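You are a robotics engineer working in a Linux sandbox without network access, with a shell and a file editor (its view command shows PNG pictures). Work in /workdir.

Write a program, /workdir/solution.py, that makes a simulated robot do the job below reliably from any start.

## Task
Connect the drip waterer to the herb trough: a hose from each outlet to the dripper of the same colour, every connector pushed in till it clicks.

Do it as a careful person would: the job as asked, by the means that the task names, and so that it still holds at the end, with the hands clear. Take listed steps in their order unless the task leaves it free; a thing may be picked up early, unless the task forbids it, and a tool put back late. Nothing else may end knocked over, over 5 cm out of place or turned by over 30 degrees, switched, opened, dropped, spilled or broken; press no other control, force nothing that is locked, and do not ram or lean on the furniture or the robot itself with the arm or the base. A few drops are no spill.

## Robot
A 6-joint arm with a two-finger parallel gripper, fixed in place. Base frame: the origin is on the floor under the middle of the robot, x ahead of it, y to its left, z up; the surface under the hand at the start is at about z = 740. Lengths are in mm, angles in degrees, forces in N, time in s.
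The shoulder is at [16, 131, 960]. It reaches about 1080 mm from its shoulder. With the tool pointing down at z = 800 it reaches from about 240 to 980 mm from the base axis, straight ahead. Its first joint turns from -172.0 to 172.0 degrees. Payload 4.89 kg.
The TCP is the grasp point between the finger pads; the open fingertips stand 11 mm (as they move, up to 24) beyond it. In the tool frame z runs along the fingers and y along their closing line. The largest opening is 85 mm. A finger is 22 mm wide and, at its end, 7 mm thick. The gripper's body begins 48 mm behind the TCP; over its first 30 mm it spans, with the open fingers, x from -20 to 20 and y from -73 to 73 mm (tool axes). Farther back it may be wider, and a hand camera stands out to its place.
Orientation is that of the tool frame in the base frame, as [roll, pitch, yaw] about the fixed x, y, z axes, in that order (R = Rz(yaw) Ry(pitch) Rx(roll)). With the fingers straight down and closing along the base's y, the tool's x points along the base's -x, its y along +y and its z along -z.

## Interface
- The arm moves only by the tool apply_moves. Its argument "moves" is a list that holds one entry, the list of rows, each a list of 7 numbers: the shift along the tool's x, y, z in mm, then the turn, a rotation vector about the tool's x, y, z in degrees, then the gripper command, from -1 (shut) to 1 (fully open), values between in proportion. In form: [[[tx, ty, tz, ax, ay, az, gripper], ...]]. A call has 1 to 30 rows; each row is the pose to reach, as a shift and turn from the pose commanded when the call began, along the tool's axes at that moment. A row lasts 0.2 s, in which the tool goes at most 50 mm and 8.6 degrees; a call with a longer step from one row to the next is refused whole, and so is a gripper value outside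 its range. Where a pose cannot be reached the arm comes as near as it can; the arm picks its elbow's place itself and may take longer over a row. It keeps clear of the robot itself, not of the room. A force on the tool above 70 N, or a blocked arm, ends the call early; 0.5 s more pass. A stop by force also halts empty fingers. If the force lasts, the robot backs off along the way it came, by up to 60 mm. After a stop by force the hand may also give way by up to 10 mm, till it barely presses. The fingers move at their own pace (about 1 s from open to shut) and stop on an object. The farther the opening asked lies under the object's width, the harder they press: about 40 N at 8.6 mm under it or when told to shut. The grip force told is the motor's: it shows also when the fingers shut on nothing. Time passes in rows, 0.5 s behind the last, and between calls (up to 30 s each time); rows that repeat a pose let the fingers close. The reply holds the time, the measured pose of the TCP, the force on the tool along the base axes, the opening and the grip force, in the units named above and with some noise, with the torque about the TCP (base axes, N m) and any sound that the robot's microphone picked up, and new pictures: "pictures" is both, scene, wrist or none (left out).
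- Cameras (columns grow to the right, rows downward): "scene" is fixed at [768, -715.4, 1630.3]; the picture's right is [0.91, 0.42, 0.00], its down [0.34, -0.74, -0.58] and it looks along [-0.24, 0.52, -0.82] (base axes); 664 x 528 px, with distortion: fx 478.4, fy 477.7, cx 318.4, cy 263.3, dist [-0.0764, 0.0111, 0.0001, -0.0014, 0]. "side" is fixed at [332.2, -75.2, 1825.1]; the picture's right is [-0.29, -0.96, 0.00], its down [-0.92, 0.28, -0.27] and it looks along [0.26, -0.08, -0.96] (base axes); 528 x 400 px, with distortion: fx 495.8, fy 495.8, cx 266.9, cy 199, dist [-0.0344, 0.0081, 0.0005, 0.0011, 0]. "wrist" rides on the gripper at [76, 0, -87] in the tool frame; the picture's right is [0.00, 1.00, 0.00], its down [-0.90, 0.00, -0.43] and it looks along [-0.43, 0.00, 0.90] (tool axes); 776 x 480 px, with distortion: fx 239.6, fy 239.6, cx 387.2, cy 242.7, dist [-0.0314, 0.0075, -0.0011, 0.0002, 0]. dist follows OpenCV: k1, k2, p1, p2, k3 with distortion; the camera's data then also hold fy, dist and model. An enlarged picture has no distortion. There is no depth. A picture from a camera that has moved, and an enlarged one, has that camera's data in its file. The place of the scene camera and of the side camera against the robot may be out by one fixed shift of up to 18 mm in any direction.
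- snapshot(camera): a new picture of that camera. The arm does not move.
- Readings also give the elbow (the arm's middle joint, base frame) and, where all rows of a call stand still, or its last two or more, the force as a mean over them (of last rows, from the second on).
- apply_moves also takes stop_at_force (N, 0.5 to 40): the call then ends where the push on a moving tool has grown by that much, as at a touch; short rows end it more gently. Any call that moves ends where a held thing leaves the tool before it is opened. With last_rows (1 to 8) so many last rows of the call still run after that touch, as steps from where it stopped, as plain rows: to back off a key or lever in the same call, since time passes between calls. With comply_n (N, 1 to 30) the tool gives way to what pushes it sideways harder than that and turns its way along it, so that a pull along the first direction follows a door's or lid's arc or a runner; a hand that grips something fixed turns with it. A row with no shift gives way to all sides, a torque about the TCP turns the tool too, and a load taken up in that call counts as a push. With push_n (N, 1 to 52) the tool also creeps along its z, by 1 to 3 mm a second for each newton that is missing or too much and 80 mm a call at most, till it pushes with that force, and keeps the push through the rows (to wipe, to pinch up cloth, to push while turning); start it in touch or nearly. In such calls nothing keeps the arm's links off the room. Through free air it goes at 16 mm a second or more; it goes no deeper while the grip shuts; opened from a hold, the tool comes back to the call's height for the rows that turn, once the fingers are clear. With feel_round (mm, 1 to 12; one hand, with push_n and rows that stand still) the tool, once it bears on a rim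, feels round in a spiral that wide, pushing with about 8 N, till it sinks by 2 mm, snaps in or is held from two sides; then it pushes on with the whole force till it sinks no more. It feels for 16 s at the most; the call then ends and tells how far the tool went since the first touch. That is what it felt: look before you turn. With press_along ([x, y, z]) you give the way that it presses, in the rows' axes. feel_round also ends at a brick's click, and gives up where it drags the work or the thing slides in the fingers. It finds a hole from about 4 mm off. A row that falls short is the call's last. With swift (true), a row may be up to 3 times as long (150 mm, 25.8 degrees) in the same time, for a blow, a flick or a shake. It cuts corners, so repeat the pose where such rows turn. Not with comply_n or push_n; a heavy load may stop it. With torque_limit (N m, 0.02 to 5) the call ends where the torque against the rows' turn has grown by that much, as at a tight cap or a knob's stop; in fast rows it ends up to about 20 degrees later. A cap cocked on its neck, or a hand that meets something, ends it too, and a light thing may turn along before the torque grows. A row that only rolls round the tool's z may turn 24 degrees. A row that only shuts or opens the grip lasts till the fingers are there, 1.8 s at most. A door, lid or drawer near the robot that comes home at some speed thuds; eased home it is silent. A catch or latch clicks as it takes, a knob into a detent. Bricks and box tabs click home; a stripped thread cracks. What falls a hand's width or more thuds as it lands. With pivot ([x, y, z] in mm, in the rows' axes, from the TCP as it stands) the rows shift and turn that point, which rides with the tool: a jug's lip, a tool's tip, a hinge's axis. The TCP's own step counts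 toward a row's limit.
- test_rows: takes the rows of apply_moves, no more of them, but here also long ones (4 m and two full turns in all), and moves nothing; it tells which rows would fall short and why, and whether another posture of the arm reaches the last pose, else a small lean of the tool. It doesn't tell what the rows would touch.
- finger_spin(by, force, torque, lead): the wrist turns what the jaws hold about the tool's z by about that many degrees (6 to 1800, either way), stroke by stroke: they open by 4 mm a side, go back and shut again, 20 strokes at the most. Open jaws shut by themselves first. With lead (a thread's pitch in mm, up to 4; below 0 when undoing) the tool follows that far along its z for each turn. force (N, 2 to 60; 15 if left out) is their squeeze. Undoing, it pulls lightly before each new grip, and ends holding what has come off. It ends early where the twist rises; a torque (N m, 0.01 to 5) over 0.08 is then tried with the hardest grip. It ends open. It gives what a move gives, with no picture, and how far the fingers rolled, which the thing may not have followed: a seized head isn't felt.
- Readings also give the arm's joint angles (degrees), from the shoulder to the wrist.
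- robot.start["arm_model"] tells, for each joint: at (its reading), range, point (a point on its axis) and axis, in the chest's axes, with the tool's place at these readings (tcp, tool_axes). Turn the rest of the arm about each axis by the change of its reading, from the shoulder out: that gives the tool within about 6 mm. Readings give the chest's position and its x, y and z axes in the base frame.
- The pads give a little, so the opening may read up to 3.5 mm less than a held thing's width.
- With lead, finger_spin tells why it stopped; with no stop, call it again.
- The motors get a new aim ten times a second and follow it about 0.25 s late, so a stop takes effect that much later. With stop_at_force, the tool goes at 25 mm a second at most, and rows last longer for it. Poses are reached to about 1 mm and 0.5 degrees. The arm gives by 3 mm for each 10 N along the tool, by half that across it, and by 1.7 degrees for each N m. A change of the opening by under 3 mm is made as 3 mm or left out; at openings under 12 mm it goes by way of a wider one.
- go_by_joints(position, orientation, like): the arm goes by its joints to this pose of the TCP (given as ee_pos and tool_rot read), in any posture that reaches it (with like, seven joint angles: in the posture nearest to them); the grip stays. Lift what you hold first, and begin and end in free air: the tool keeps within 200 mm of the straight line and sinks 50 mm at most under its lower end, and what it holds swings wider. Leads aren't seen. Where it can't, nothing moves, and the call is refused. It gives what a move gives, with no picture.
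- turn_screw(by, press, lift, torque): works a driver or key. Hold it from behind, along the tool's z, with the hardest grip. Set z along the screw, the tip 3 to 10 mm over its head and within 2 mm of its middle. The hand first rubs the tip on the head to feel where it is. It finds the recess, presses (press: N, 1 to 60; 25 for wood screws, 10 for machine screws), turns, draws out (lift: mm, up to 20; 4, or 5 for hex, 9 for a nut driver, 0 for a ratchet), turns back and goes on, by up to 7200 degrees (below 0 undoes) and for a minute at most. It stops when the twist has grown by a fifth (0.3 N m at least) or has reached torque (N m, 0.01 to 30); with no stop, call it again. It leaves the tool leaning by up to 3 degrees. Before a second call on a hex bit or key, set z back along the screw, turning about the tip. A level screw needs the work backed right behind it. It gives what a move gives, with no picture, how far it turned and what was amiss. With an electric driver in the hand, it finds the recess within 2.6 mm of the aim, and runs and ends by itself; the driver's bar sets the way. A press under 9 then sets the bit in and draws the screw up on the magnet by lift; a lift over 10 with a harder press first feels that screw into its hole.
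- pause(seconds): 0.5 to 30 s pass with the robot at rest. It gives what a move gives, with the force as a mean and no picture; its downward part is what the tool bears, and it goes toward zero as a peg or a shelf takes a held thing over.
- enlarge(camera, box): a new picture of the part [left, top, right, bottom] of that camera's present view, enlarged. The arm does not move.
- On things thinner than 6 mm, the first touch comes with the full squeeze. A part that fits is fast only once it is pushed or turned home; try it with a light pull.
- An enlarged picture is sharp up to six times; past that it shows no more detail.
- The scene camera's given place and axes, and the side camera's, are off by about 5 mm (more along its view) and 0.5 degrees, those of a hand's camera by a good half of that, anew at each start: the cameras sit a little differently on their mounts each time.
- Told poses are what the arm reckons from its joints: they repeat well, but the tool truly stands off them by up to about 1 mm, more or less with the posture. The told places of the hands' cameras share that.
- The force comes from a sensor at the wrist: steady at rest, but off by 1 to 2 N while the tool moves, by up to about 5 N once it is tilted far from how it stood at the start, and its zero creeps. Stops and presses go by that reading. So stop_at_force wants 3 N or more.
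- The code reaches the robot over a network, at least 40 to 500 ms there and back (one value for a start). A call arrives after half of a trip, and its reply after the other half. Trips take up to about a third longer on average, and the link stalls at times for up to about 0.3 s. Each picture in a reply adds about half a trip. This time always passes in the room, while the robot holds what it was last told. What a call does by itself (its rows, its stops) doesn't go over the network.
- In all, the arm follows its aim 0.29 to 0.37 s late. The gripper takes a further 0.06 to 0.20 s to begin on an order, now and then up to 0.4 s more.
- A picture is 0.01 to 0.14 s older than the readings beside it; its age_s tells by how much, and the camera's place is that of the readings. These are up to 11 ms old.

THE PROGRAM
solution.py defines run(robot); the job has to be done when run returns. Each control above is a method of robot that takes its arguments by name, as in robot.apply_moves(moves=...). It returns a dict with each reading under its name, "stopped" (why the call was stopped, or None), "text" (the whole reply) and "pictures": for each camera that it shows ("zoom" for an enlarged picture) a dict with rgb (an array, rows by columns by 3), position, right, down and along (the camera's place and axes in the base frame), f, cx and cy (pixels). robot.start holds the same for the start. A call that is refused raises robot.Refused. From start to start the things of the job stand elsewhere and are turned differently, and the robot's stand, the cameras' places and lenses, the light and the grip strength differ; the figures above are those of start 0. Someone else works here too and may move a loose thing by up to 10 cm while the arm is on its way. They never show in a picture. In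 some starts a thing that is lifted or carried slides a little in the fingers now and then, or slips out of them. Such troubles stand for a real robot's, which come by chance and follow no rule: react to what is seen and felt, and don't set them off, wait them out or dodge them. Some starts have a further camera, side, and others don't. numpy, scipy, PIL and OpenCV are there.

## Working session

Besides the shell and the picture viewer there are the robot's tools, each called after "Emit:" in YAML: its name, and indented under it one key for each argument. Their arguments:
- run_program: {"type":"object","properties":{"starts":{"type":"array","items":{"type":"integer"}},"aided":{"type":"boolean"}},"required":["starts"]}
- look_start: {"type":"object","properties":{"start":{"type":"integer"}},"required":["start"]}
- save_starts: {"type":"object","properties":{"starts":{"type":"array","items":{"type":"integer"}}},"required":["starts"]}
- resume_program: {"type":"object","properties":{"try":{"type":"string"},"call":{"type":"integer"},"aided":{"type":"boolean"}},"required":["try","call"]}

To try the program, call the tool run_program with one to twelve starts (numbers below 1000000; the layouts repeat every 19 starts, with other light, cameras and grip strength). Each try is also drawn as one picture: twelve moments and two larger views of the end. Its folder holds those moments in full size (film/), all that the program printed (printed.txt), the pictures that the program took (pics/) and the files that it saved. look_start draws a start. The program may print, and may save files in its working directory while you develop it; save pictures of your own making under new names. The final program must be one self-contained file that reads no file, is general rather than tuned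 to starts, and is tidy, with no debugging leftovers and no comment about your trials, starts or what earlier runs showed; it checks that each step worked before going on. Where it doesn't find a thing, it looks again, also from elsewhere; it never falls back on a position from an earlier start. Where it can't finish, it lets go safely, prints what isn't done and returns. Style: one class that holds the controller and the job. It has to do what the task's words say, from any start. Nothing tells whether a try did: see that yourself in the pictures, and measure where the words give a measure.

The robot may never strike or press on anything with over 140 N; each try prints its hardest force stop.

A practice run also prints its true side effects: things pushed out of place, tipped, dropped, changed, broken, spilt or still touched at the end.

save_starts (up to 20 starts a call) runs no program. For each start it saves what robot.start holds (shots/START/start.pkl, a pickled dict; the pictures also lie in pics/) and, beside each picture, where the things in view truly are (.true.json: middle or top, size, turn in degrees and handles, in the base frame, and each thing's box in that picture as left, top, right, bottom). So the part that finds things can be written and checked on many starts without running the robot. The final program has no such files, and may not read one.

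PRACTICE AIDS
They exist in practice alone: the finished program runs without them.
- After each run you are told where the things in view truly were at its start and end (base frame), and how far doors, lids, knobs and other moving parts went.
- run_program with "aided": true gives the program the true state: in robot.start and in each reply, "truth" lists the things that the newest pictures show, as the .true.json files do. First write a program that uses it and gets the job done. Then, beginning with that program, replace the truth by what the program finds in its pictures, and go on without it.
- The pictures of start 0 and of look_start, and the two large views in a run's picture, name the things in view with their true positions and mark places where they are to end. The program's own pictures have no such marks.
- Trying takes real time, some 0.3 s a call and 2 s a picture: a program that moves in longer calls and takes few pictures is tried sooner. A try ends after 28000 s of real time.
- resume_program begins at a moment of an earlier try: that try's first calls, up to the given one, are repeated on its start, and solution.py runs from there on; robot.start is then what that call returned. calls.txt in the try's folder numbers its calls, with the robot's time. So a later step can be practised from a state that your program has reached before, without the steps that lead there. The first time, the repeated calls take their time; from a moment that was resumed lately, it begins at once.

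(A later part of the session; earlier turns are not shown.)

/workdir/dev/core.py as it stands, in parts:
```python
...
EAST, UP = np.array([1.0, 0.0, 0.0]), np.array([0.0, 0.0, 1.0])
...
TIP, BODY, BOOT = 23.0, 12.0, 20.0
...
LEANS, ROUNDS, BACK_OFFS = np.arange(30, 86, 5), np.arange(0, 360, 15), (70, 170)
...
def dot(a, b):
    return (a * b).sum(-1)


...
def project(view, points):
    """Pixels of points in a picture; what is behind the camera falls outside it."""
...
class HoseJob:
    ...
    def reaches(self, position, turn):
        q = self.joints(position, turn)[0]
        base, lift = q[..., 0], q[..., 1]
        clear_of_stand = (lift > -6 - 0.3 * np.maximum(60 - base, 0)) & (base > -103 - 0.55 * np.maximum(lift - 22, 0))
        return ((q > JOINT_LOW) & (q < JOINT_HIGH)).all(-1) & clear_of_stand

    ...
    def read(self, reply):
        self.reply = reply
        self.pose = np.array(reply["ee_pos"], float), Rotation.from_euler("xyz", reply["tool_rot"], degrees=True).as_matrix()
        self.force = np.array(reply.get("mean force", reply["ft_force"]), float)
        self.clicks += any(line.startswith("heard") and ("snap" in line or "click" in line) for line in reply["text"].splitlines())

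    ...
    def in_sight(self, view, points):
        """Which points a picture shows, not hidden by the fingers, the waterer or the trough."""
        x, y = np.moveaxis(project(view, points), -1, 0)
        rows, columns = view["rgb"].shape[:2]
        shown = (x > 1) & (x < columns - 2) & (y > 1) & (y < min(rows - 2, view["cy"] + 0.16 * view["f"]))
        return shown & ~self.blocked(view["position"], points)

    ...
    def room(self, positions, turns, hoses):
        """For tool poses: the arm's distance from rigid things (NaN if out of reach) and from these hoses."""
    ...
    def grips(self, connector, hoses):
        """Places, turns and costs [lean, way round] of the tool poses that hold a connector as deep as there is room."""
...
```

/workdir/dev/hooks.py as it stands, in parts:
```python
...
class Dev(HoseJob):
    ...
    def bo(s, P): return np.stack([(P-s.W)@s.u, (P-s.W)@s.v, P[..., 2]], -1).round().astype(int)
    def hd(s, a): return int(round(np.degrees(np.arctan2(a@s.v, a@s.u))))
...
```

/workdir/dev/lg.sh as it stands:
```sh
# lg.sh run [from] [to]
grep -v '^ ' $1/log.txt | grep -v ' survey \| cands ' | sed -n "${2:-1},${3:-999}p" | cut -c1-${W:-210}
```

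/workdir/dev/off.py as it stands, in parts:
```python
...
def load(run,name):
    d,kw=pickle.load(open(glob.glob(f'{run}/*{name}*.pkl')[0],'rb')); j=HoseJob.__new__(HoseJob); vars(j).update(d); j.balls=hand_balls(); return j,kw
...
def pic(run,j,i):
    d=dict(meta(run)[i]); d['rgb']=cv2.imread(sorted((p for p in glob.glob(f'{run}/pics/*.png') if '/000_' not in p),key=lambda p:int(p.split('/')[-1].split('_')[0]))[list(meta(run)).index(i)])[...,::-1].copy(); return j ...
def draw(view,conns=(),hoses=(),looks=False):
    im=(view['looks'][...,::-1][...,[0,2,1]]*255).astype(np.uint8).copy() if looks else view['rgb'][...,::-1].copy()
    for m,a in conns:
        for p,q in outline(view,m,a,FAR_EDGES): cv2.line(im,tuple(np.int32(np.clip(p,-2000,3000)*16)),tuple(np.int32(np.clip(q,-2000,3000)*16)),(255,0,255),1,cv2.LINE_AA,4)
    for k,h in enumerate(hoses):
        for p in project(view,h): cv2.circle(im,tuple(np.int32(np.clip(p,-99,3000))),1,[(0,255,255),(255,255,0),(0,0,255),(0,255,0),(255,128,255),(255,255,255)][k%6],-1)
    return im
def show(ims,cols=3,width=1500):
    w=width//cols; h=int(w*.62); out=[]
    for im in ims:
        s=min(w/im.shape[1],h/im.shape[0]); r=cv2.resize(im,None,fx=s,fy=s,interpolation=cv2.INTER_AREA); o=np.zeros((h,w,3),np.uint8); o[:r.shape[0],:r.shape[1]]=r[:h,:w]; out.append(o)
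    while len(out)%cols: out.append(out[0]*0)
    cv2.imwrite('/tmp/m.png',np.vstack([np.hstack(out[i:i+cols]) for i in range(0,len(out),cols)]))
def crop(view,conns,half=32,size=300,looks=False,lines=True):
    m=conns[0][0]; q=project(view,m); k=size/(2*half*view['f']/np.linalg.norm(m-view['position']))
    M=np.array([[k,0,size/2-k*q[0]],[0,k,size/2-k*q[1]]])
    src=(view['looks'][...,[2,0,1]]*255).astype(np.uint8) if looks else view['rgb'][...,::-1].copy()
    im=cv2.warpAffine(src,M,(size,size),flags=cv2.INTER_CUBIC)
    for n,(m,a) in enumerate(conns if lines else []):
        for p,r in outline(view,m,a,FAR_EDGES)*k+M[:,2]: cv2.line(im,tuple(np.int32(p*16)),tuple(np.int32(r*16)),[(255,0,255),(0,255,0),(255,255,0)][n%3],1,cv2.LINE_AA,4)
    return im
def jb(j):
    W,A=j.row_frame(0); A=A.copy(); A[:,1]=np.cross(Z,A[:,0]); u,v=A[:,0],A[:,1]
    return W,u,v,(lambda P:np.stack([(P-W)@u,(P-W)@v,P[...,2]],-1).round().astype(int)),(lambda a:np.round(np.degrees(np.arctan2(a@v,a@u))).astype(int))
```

```bash
cd /workdir; for s in 40 38 43 47 53; do echo == $s; W=140 sh dev/lg.sh runs/013_start$s | grep 'PLAN2\|TROUBLE\|STOP\|LAY' | sed 's/stopped in row.*//'; done
```

```text
== 40
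#157 t306 PLAN2 yellow D from [ 35 118 774] lean 35 g -113 h -56 cost 36
#202 t415 STOP in go<let_go<plug [129 -24 963] [ 0.5  0.8 -2.4] 
#205 t424 STOP in go<let_go<plug [ 95  26 946] [ 0.7 -0.9 -1.2] 
#345 t741 LAY [ 201 -192  774] -> [  50 -165  773] True [ 200 -217  846]
#345 t741 TROUBLE a loose end had to be laid in a better place
#433 t921 LAY [ 148 -192  772] -> [  50 -165  771] True [ 170 -217  836]
#433 t921 TROUBLE a loose end had to be laid in a better place
#505 t1034 PLAN2 blue O from [ 123 -181  769] lean 50 g 58 h -26 cost 34
#581 t1246 LAY [ -29 -310  758] -> [ -25 -215  758] True [ -41 -310  778]
#581 t1246 TROUBLE a loose end had to be laid in a better place
#739 t1536 PLAN2 purple D from [  31 -147  766] lean 35 g 20 h 64 cost 61
#746 t1566 TROUBLE a connector is no longer where it was seen
#823 t1693 PLAN2 purple D from [  32 -147  773] lean 35 g 20 h 64 cost 62
#963 t1999 PLAN2 red D from [ 54 134 774] lean 35 g -55 h -41 cost 19
#1191 t2504 LAY [233 201 774] -> [ 51 214 773] True [229 212 796]
#1191 t2504 TROUBLE a loose end had to be laid in a better place
== 38
#157 t273 PLAN2 yellow D from [ 20 122 774] lean 35 g -88 h -61 cost 39
#295 t554 PLAN2 blue O from [ 161 -209  774] lean 35 g 39 h -16 cost 13
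#431 t825 PLAN2 purple D from [  28 -149  774] lean 35 g 25 h 59 cost 59
#570 t1110 PLAN2 red D from [ 36 143 774] lean 35 g -36 h -46 cost 11
#636 t1269 TROUBLE a connector is no longer where it was seen
#773 t1526 PLAN2 green O from [194 202 773] lean 35 g -92 h -1 cost 19
== 43
#158 t299 PLAN2 yellow D from [ 18 122 774] lean 35 g -93 h -58 cost 34
#296 t588 PLAN2 blue O from [ 197 -210  774] lean 35 g 36 h -13 cost 14
#435 t884 PLAN2 purple D from [  37 -142  774] lean 35 g 32 h 62 cost 64
#576 t1194 PLAN2 red D from [ 37 142 775] lean 35 g -37 h -43 cost 10
#718 t1505 PLAN2 green O from [196 202 775] lean 35 g -76 h 2 cost 19
== 47
#75 t116 STOP in travel<look_from<survey [   2 -446 1115] [ 0.8 -1.  -0.5] ow 10 (row 10: joint 3 at its end (1 is at the sho
#157 t261 PLAN2 yellow D from [ 29 118 774] lean 35 g -103 h -55 cost 35
#187 t336 STOP in go<let_go<plug [127 -23 962] [-0.2 -0.7 -1.4] 
#190 t344 STOP in go<let_go<plug [ 93  26 945] [-0.1 -2.2 -2.5] 
#301 t530 PLAN2 blue O from [ 167 -213  774] lean 35 g 27 h -10 cost 16
#436 t774 PLAN2 purple D from [  69 -117  774] lean 35 g 89 h 65 cost 71
#577 t1058 PLAN2 red D from [ 32 144 774] lean 35 g -39 h -55 cost 29
#657 t1232 TROUBLE a connector is no longer where it was seen
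#660 t1239 STOP in go<let_go<recover [ 91 364 849] [-0.5 -0.3 -0.6] ow 20 (row 20: joint 3 at its end (1 is at the sho
#795 t1459 PLAN2 green O from [208 210 774] lean 35 g -63 h 5 cost 15
== 53
#157 t295 PLAN2 yellow D from [ 39 114 776] lean 35 g -99 h -57 cost 49
#187 t381 STOP in go<let_go<plug [ 126  -18 1018] [-3.  -0.1 -0.5] 
#190 t392 STOP in go<let_go<plug [  92   32 1039] [-2.6  0.1  0. ] 
#305 t618 PLAN2 blue O from [ 151 -210  774] lean 35 g 21 h -12 cost 13
#441 t912 PLAN2 purple D from [  31 -163  776] lean 30 g 14 h 63 cost 59
#474 t1009 STOP in go<let_go<plug [142 -37 965] [ 1.  -0.7 -2.2] 
#476 t1016 STOP in go<let_go<plug [119 -83 939] [ 1.5  0.3 -1.9] 
#478 t1022 STOP in go<let_go<plug [ 146 -111  915] [-0.1  1.3 -2. ] 
#481 t1032 STOP in go<let_go<plug [  87 -103  916] [ 1.4  1.1 -1.8] 
#484 t1042 STOP in go<let_go<plug [145 -89 932] [ 1.1  1.1 -1.9] 
#486 t1048 STOP in go<let_go<plug [135 -67 907] [ 2.1 -2.5  0.6] 
#487 t1050 STOP in go<let_go<plug [140 -57 907] [ 1.3 -3.8  0.7] 
#558 t1156 PLAN2 blue D from [-13 -86 850] lean 35 g -26 h 63 cost 18
#702 t1467 PLAN2 red D from [ 36 139 775] lean 35 g -33 h -57 cost 22
#868 t1821 PLAN2 green O from [193 201 775] lean 35 g -73 h 3 cost 18
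```

```bash
cd /workdir; cat > /tmp/st.py <<'E'
import re,glob,numpy as np
S={'O':dict(red=80,yellow=40,green=0,blue=-40,purple=-80),'D':dict(red=70,yellow=-70,green=140,blue=-140,purple=0)}
out=[]
for f in sorted(glob.glob('runs/013*/log.txt')):
    p=None
    for l in open(f):
        m=re.search(r'PLAN1 (\w+) (\w) from.*lean (\d+) g \S+ h (\S+) land \[ *(\S+) +(\S+)\] detour (\d+)',l)
        if m: p=m.groups()
        m=re.search(r' B \[ *(\S+) +(\S+) +(\S+)\] tilt (\d+)',l)
        if m and p:
            s=np.array([0 if p[1]=='O' else 161,S[p[1]][p[0]]]); h=np.radians(float(p[3])); H=np.array([np.cos(h),np.sin(h)]); F=np.array([-H[1],H[0]]); L=np.array([float(p[4]),float(p[5])])-s; F*=np.sign(F@L); B=np.array([float(m[1]),float(m[2])])-s
            out.append((int(p[6]),int(p[2]),p[0],p[1],int(p[3]),round(L@F),round(L@H),'got',round(B@F),round(B@H),m[4],f[14:16])); p=None
for o in sorted(out): print(*o)
E
python3 /tmp/st.py; sed -n '/^#433 .*PLAN2/,/^#458/p' runs/013_start41/log.txt | cut -c1-150 | tail -22
```

```text
0 35 blue D -16 68 11 got 66 19 18 38
0 35 blue D -2 68 11 got 65 23 19 41
0 35 blue D 0 68 11 got 62 33 16 45
0 35 green D -17 68 12 got 69 18 20 41
0 35 green D -16 67 12 got 69 15 24 38
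0 35 green D -12 67 11 got 66 19 20 53
0 35 purple O 13 67 11 got 71 22 20 41
0 35 red O -18 63 14 got 65 23 17 46
0 35 red O -16 67 12 got 70 17 17 38
0 35 red O -12 64 13 got 65 23 17 53
0 35 red O -10 67 12 got 69 20 18 47
0 35 red O -2 67 12 got 69 22 16 41
0 40 blue D -27 67 12 got 61 38 16 55
0 40 blue D -27 67 12 got 67 23 20 53
0 40 red O -13 67 11 got 69 22 17 43
0 45 blue D -25 67 12 got 64 36 14 47
0 45 green D -13 67 11 got 68 20 17 43
0 45 red O -13 67 11 got 68 27 14 49
0 45 red O -11 68 12 got 63 43 14 40
0 50 blue D -18 67 11 got 68 21 18 46
0 50 purple O -1 68 11 got 69 29 17 38
0 60 purple O -3 67 12 got 68 37 14 46
0 65 purple O 2 67 12 got 69 30 15 49
0 75 purple O 2 67 12 got 63 35 15 43
0 75 purple O 4 68 11 got 69 26 15 40
30 35 green D -25 97 12 got 83 13 15 47
30 40 yellow O -12 97 11 got 80 23 11 53
30 40 yellow O -12 97 11 got 82 20 13 55
30 40 yellow O -10 97 11 got 82 15 15 47
30 40 yellow O -3 98 11 got 82 20 14 46
30 40 yellow O -2 97 11 got 84 19 13 41
30 40 yellow O -1 97 12 got 82 19 10 38
30 40 yellow O 2 98 10 got 81 21 14 43
30 45 yellow O -11 97 12 got 83 19 16 40
30 45 yellow O 2 98 11 got 82 17 15 49
30 50 green D -26 98 13 got 86 38 17 40
30 55 blue O 2 97 12 got 80 22 12 49
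30 60 blue D 2 97 12 got 71 34 12 43
30 70 blue D 4 98 11 got 55 36 21 40
46 35 purple O 60 97 -24 got 75 5 12 45
46 35 yellow O 135 98 45 got 71 48 10 45
46 50 green D -73 97 -23 got 80 8 18 49
46 55 purple O -12 97 47 got 75 48 9 53
46 60 purple O 65 97 -24 got 78 -4 13 47
46 80 purple O 63 98 -23 got 85 4 27 55
  .#437 t896.3 p [ 364.  -463.3  856.4] F [0.9, -1.5, 1.1] w 29.5 q [-82  18   0 119 138  65 -55] 
  .#438 t897.4 p [ 364.  -463.1  856.5] F [1.07, -1.37, 1.23] w 29.5 q [-82  18   0 119 138  65 -55] 
  .#439 t898.6 p [ 364.  -463.2  856.5] F [1.06, -1.39, 1.19] w 29.5 q [-82  18   0 119 138  65 -55] 
  .#441 t902.9 p [ 392.7 -460.3  792.6] F [1.4, -1.9, 1.0] w 29.5 q [-79  27   0 120 149  65 -51] 
  .#442 t905.0 p [ 392.6 -460.2  792.6] F [1.4, -1.54, 1.13] w 14.4 q [-79  27   0 120 149  65 -51] 
#443 t905 held [ 1.2  0.7 21.1] lean 37.2 dtip [0.3 1.2 0.4] met 0.68 err [-0.  1.  1.] tilt 19
  .#444 t920.4 p [ 407.2 -453.8 1096.5] F [2.0, -1.8, -0.6] w 14.4 q [-80  -4   0 113 130  58 -55] 
  .#445 t925.0 p [ 501.3 -446.8 1097.3] F [1.9, -2.2, 1.1] w 14.4 q [-71   6   0 101 121  55 -67] 
  .#446 t928.9 p [ 577.4 -442.5 1097.2] F [1.3, -2.1, 1.9] w 14.4 q [-65  16   0  88 112  53 -77] 
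  .#447 t930.8 p [ 577.4 -441.9  945.6] F [1.9, -2.2, 2.8] w 14.4 q [-65  24   0 101 133  53 -77] 
  .#448 t933.6 p [ 577.3 -442.2  897.9] F [1.8, -2.3, 2.7] w 14.4 q [-65  28   0 103 139  53 -77] 
  .#449 t934.9 p [ 577.3 -442.1  898. ] F [1.86, -2.46, 2.93] w 14.4 q [-65  28   0 103 139  53 -77] 
  bare #450 1 0 filled False 1.00
#451 t935 held [ 2.6 -0.8 30. ] lean 13.2 dtip [-7.3 -0.9 13. ] met 0.59 err [ 5.  1. -7.] tilt 2
   #452 t938.8 p [ 584.9 -438.5  891.6] F [0.34, -1.97, 0.88] w 14.4 q [-56  30   0  93 127  77 -77] 
   #453 t940.2 p [ 584.9 -438.7  889.1] F [0.46, -1.69, 1.3] w 14.4 q [-56  30   0  93 127  77 -77] 
   #454 t941.7 p [ 584.8 -438.6  887.3] F [0.63, -1.7, 1.49] w 14.4 q [-56  30   0  93 128  77 -77] 
   #455 t943.1 p [ 584.7 -438.7  884.5] F [0.68, -1.41, 1.49] w 14.4 q [-56  30   0  93 128  77 -77] 
   #456 t944.6 p [ 584.9 -438.7  882.7] F [0.63, -1.17, 1.49] w 14.4 q [-56  30   0  94 128  77 -77] 
   #457 t946.0 p [ 585.  -438.1  880.6] F [0.67, -1.38, 1.35] w 14.4 q [-56  30   0  94 128  77 -77] 
   #458 t947.4 p [ 585.1 -438.1  879.8] F [0.8, -1.09, 3.66] w 14.4 q [-56  30   0  94 128  77 -77] 
#458 t947 TROUBLE a socket is no longer where it was seen
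```

```bash
cd /workdir; cat > dev/t13.py <<'E'
exec(open('/workdir/dev/off.py').read())
for run,n in zip(sys.argv[1::2],sys.argv[2::2]):
    j,kw=load('runs/'+run,n+'_plan2'); W,u,v,bo,hd=jb(j); c=kw['colour']; row=j.filled[:,c].argmin(); con=kw['con'] if 'con' in kw else kw['ends'][0][0]
    print(run,'shoulder',bo(j.shoulder),'B',bo(con[0]),'sock',bo(j.sockets[row,c]),{int(k):bo(h[len(h)//2]).tolist() for k,h in j.hoses.items()})
    others=j.others(c)
    g=j.grips(con,others+[j.hoses[c][:-6]]); s=j.grips((j.sockets[row,c]+BODY*UP,-UP),others)
    for name,x in (('grip',g),('seat',s)):
        ax=con[1] if name=='grip' else -Z
        H=hd(x[1][0,:,:,2]-dot(x[1][0,:,:,2],ax)[:,None]*ax); o=np.argsort(H); o=o[np.isfinite(x[2][:3].min(0))[o]]; print(name,' '.join('%4d'%h for h in H[o]))
        for l in (1,): 
            print('%4d'%LEANS[l],' '.join('%4.0f'%k if np.isfinite(k) else '   .' if j.reaches(p,t) else '   r' for k,p,t in zip(x[2][l][o],x[0][l][o],x[1][l][o])))
            if name=='seat':
              for lab,legs in (('at',[(0,0)]),('up',[(0,k) for k in range(0,200,20)]),('b70',[(70,k) for k in range(0,200,20)]+[(35,0)]),('b170',[(170,k) for k in range(0,120,20)]+[(k,0) for k in range(0,170,20)])):
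                print('%4s'%lab,' '.join('%4.0f'%k for k in np.min([j.room(x[0][l][o]-b*x[1][l][o][:,:,2]+k*Z,x[1][l][o],others)[1] for b,k in legs],0)))
E
python3 dev/t13.py 013_start46 0434 013_start49 0435 013_start43 0435 012_start19 0416 012_start21 0829 012_start32 0514
```

```text
013_start46 shoulder [-587  131  960] B [  34 -150  774] sock [161   1 838] {1: [72, -108, 1030], 3: [94, 6, 1025], 0: [90, -192, 977]}
grip -108  -93  -16   -1   14   28   43   58   72   87  102
  35    .    .    .    2    5    5    6    8   11   18   25
seat  -63  -48  -33  -18   -3   12   27   42   57
  35    9   13   30   38   48   51   44   48   47
  at   20   11    4   -1  -15  -13   -6  -12  -34
  up   -4  -16  -16  -17  -28  -28  -15  -12  -34
 b70   15    3   -7  -12  -22  -23  -15  -16  -30
b170   19   10   -4  -12  -27  -24  -14  -16  -34
013_start49 shoulder [-648  116  960] B [  32 -148  774] sock [161   0 838] {1: [76, -99, 1033], 3: [96, 6, 1022], 0: [91, -190, 976]}
grip -103  -88    4   19   33   48   62   77   92
  35    .    .    2    4    4    7    8   11    .
seat  -58  -43  -28  -13    2   17   32   47   62
  35   10   18   33   41   44   49   49   49   49
  at   17    9    3   -8  -18  -11  -24  -21  -17
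  up  -10  -16  -15  -18  -30  -23  -24  -27  -17
 b70   10   -2  -11  -11  -25  -16  -20  -31  -21
b170   17    5  -11  -11  -34  -19  -24  -34  -21
013_start43 shoulder [-621  214  960] B [  37 -142  774] sock [161   0 838] {1: [85, -81, 1028], 3: [97, 8, 1022], 0: [92, -188, 975]}
grip  -98  -82    9   24   38   53   68
  35    .   69    5    6    6    8   11
seat  -58  -43  -28  -13    2   17   32   47   62
  35   10   21   34   42   43   52   46   49   49
  at   16    7    2   -9  -20  -10   -7  -22  -23
  up   -9  -16  -15  -19  -32  -22  -18  -35  -26
 b70    8   -4  -12  -13  -24  -16  -15  -38  -22
b170   14    2  -13  -12  -36  -17  -12  -36  -34
012_start19 shoulder [-486  258  960] B [  23 -152  774] sock [161   0 838] {1: [69, -36, 1032], 3: [75, -106, 1026], 4: [82, -203, 974]}
grip -123 -109  -94  -63  -47  -32  -16   -1   14   28   43   57   71   86  101
  35    .   74   70    .    .    .   16    3    4    4    6    8   12   21    .
seat  -62  -47  -32  -17   -2   13   28   43   58
  35    3    2    1   17   42   50   46   49   50
  at   58   47   40    6  -11  -31  -12  -24  -30
  up   34   16    8   -2  -11  -31  -33  -29  -30
 b70   59   36   16   -0  -12  -31  -14  -22  -31
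b170   58   36   13   -7  -11  -33  -14  -24  -31
012_start21 shoulder [-663  234  960] B [  47 -134  774] sock [161   0 837] {1: [80, -95, 1027], 3: [73, -32, 1033], 0: [110, -169, 976]}
grip   25   39   54
  35   11   10   10
seat  -56  -41  -26  -11    4   19   34   49   64
  35    3    1    7   27   49   48   46   53   52
  at   51   47   26    4  -23  -25  -16  -31  -17
  up   22   10   -0  -10  -23  -30  -31  -31  -17
 b70   49   25    6  -10  -18  -24  -14  -36  -27
b170   50   28    6  -15  -23  -27  -16  -36  -29
012_start32 shoulder [-606  286  960] B [  14 -158  774] sock [161   0 838] {1: [80, -95, 1030], 3: [71, -36, 1033], 0: [-31, -213, 976]}
grip -167 -151  -61  -32   -2   13   29   45   61   76   91  163  178
  35   23   56    .    .   16   16   20   20   21   25   29    .   12
seat  -65  -50  -35  -20   -5   10   25   40   55
  35    4    2    1   10   38   50   46   49   50
  at   61   47   46   10   -7  -32  -16  -22  -29
  up   38   20   11   -0   -9  -32  -32  -30  -29
 b70   62   40   19    2  -15  -26  -17  -18  -31
b170   61   41   18   -3   -8  -32  -18  -22  -35
```

```bash
cd /workdir; grep '^#' runs/013_start45/log.txt | sed -n '/^#589 .*PLAN1/,/^#701 .*TROUBLE/p' | cut -c1-230; cat > dev/t14.py <<'E'
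exec(open('/workdir/dev/off.py').read())
run,n=sys.argv[1:3]; run='runs/'+run
j,kw=load(run,n+'_survey'); k=int(sys.argv[3]) if len(sys.argv)>3 else -1
vs=[pic(run,j,i) for i in kw['views'][k]]
show([draw(v,hoses=list(j.hoses.values()) if len(sys.argv)>4 else []) for v in vs],3,1500)
E
ls runs/013_start45/*survey* | sed -n '18,24p'
```

```text
#589 t1210 PLAN1 red O from [-28 285 759] lean 35 g 180 h -60 land [ 73 148] detour 46 cost 36
#599 t1248 held [-2.8  0.2 25.3] lean 35.4 dtip [0.1 0.3 0.7] met 0.91 err [ 1. -0.  2.] tilt 90
#614 t1281 held [-4.3  0.  25.4] lean 36.5 dtip [-1.2 -0.2 -0.2] met 0.86 err [-0. -0.  2.] tilt 0
#623 t1297 CLICK after 10 calls
#648 t1348 survey [ 55 131 866] 5
#676 t1393 survey [ 74 113 774] 5
#676 t1393 cands []
#701 t1432 survey [155 -67 876] 5
#701 t1432 cands [(0.6, 0.72), (0.57, 0.62), (0.54, 0.54), (0.6, 0.43)]
#701 t1432 trace 432 [[10, 77, 902], [58, 75, 946], [118, 79, 974], [148, 93, 942], [127, 56, 908], [132, -9, 905], [156, -66, 892]]
#701 t1432 TROUBLE the free end of a hose was not found
runs/013_start45/0701_survey.pkl
runs/013_start45/0726_survey.pkl
runs/013_start45/0747_survey.pkl
runs/013_start45/0773_survey.pkl
runs/013_start45/0798_survey.pkl
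runs/013_start45/0823_survey.pkl
runs/013_start45/0843_survey.pkl
```

```bash
cd /workdir; python3 dev/t14.py 013_start45 0676
```

```text
(no output)
```

View /tmp/m.png

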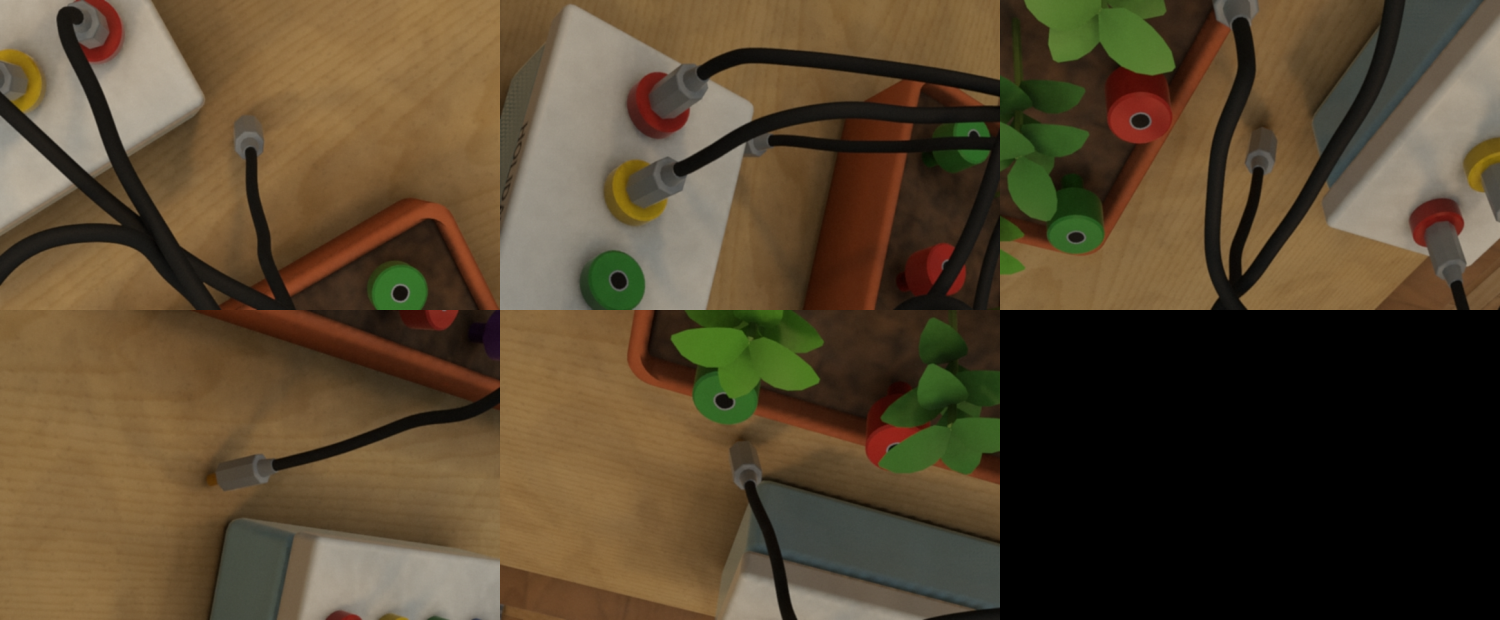

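```bash
cd /workdir; cat > /tmp/x.py <<'E'
exec(open('/workdir/dev/off.py').read())
run='runs/013_start45'
j,kw=load(run,'0676_survey'); vs=[pic(run,j,i) for i in kw['views'][-1]]; W,u,v,bo,hd=jb(j)
print(j.white)
B=np.array([464,171,773.]); 
for x in vs:
    p=project(x,B); im=x['colour'][int(p[1])-6:int(p[1])+6,int(p[0])-6:int(p[0])+6].reshape(-1,3).mean(0); print(j.in_sight(x,B),(im*100).round(),round(np.ptp(im)/(im.max()+.03),2),x['looks'][int(p[1]),int(p[0])].round(2)*100,np.median(x['colour'].reshape(-1,3),0)*100)
show([crop(x,[(B,-Z)],looks=k,lines=False) for k in (0,1) for x in vs],5,1500)
E
python3 /tmp/x.py
```

```text
[196.1 185.3 165.7]
True [55. 56. 57.] 0.04 [100.   0.   0.] [64.7 52.3 35.4]
False [11. 11. 10.] 0.06 [  0.   0. 100.] [56.4 46.5 32.6]
True [39. 38. 37.] 0.05 [100.   0.   0.] [50.7 46.1 31.6]
True [38. 35. 32.] 0.15 [100.   0.   0.] [60.7 49.5 35.1]
True [39. 37. 36.] 0.08 [100.   0.   0.] [49.1 44.3 31.3]
```

View /tmp/m.png

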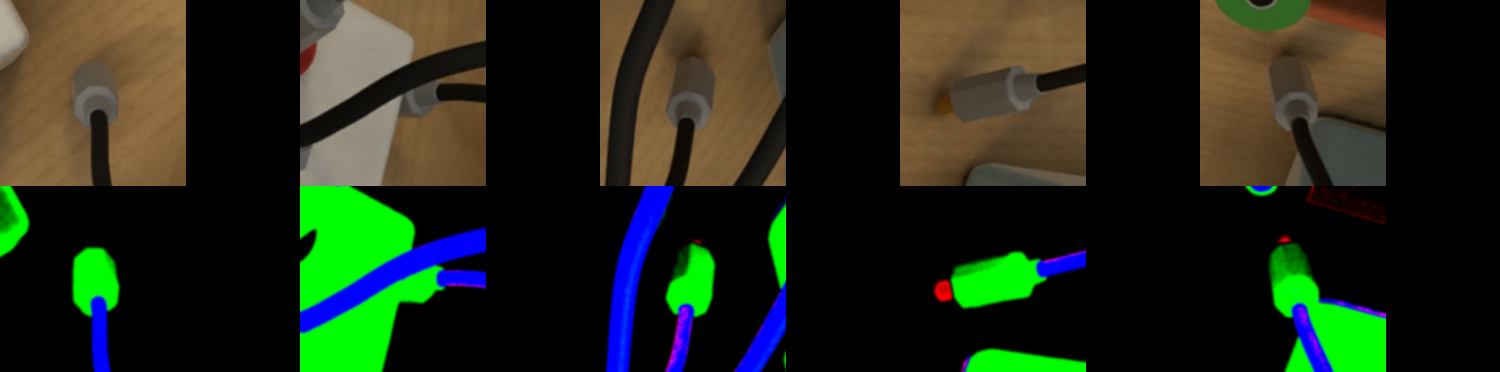

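```bash
cd /workdir; cat > /tmp/st.py <<'E'
import re,glob,numpy as np
R=[]
for f in sorted(glob.glob('runs/01[23]*/log.txt')):
    for l in open(f):
        m=re.search(r'^#(\d+).* held \[(.*?)\] lean (\S+) dtip \[(.*?)\] met (\S+) err \[(.*?)\]',l)
        if m: R.append((f[5:16],m[1],np.linalg.norm(np.fromstring(m[4],sep=' ')),float(m[5]),np.linalg.norm(np.fromstring(m[6],sep=' ')-[0,0,1.3]),m[4],m[6]))
print(len(R),np.percentile([r[2] for r in R],[50,90,97]),np.percentile([r[3] for r in R],[1,5,20,50]))
for r in R:
    if r[2]>3.5 or r[3]<.6 or r[4]>3: print(r[0],r[1],'d%.1f met %.2f err %.1f'%r[2:5],r[5],'|',r[6])
E
python3 /tmp/st.py; grep -h 'CLICK' runs/013*/log.txt | awk '{print $5}' | sort -n | uniq -c | tr '\n' ';'; grep -h 'blocked' runs/013*/log.txt | cut -c1-330
```

```text
288 [1.35830652 2.4911301  4.83444876] [0.4448 0.64   0.73   0.86  ]
012_start21 763 d5.0 met 0.82 err 0.3 -1.7 -0.7  4.6 |  0. -0.  1.
012_start26 351 d3.8 met 0.86 err 2.3 -2.8  1.7  1.9 | -2. -1.  1.
012_start26 441 d2.3 met 0.59 err 1.0 -1.1 -0.4  2.  |  0. -1.  1.
012_start32 668 d1.0 met 0.59 err 2.1 -0.5  0.7 -0.6 | -0.  2.  2.
013_start40 833 d4.8 met 0.68 err 2.2  2.2  0.4 -4.2 | -1.  1.  3.
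013_start40 973 d3.5 met 0.77 err 2.8  1.9 -0.6 -2.9 | 1. 2. 3.
013_start41 451 d14.9 met 0.59 err 9.7 -7.3 -0.9 13.  |  5.  1. -7.
013_start45 308 d0.9 met 0.59 err 1.6  0.4 -0.1 -0.8 |  1. -1.  2.
013_start45 362 d4.4 met 0.77 err 0.7 2.9 2.3 2.4 | 0. 0. 2.
013_start45 548 d3.0 met 0.45 err 3.1 -2.1 -0.9  2.  | 2. 2. 0.
013_start46 564 d6.1 met 0.50 err 24.7  4.7 -1.1 -3.8 |   8.   1. -22.
013_start46 576 d7.9 met 0.55 err 18.6  4.9 -0.2 -6.2 |  4. 17. -5.
013_start46 676 d9.8 met 0.77 err 0.3  9.8 -0.7 -0.7 |  0. -0.  1.
013_start46 686 d5.8 met 0.68 err 6.1 -1.8  0.7  5.5 | 6. 1. 1.
013_start53 369 d4.2 met 1.00 err 1.6 -1.5 -0.2  3.9 |  1. -1.  2.
013_start53 451 d0.3 met 0.59 err 1.2  0.  -0.1  0.3 |  0. -1.  2.
013_start55 166 d3.3 met 0.59 err 1.2  3.1 -1.1  0.3 |  1. -0.  2.
013_start55 304 d3.6 met 0.77 err 2.1  2.1  0.8 -2.8 | -0. -2.  2.
013_start55 311 d0.6 met 0.59 err 2.1 -0.1  0.   0.6 |  0. -2.  2.
013_start55 442 d4.0 met 0.77 err 1.2  1.5 -0.7 -3.6 |  0. -1.  2.
013_start55 647 d16.6 met 0.36 err 6.7 15.9  1.6 -4.4 |  1.  4. -4.
013_start55 746 d17.6 met 0.41 err 9.9 16.2 -0.2 -6.9 | -4.  9.  2.
013_start55 838 d16.1 met 0.27 err 10.8 15.5 -0.8 -4.4 | -4. 10.  1.
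      3 9;     33 10;     40 11;      5 12;      1 13;      1 17;      2 20;      1 24;      1 25;      1 36;      1 70;   #690 t1297.1 p [636.  466.8 886.2] F [5.09, -0.62, 4.0] w 14.0 q [ 40  51   0 100 213 126  17] ['the forearm leant on something, up to 79 N', 'hardest press of base, trunk or arm so far: 78 N', 'stops so far: 1', 'stopped in row 3: the arm was blocked (forearm on something outside); the commanded pose is now the measured one'
#690 t1297 STOP in go<press<insert [147  21 886] [ 5.1 -0.6  4. ] stopped in row 3: the arm was blocked (forearm on 
```

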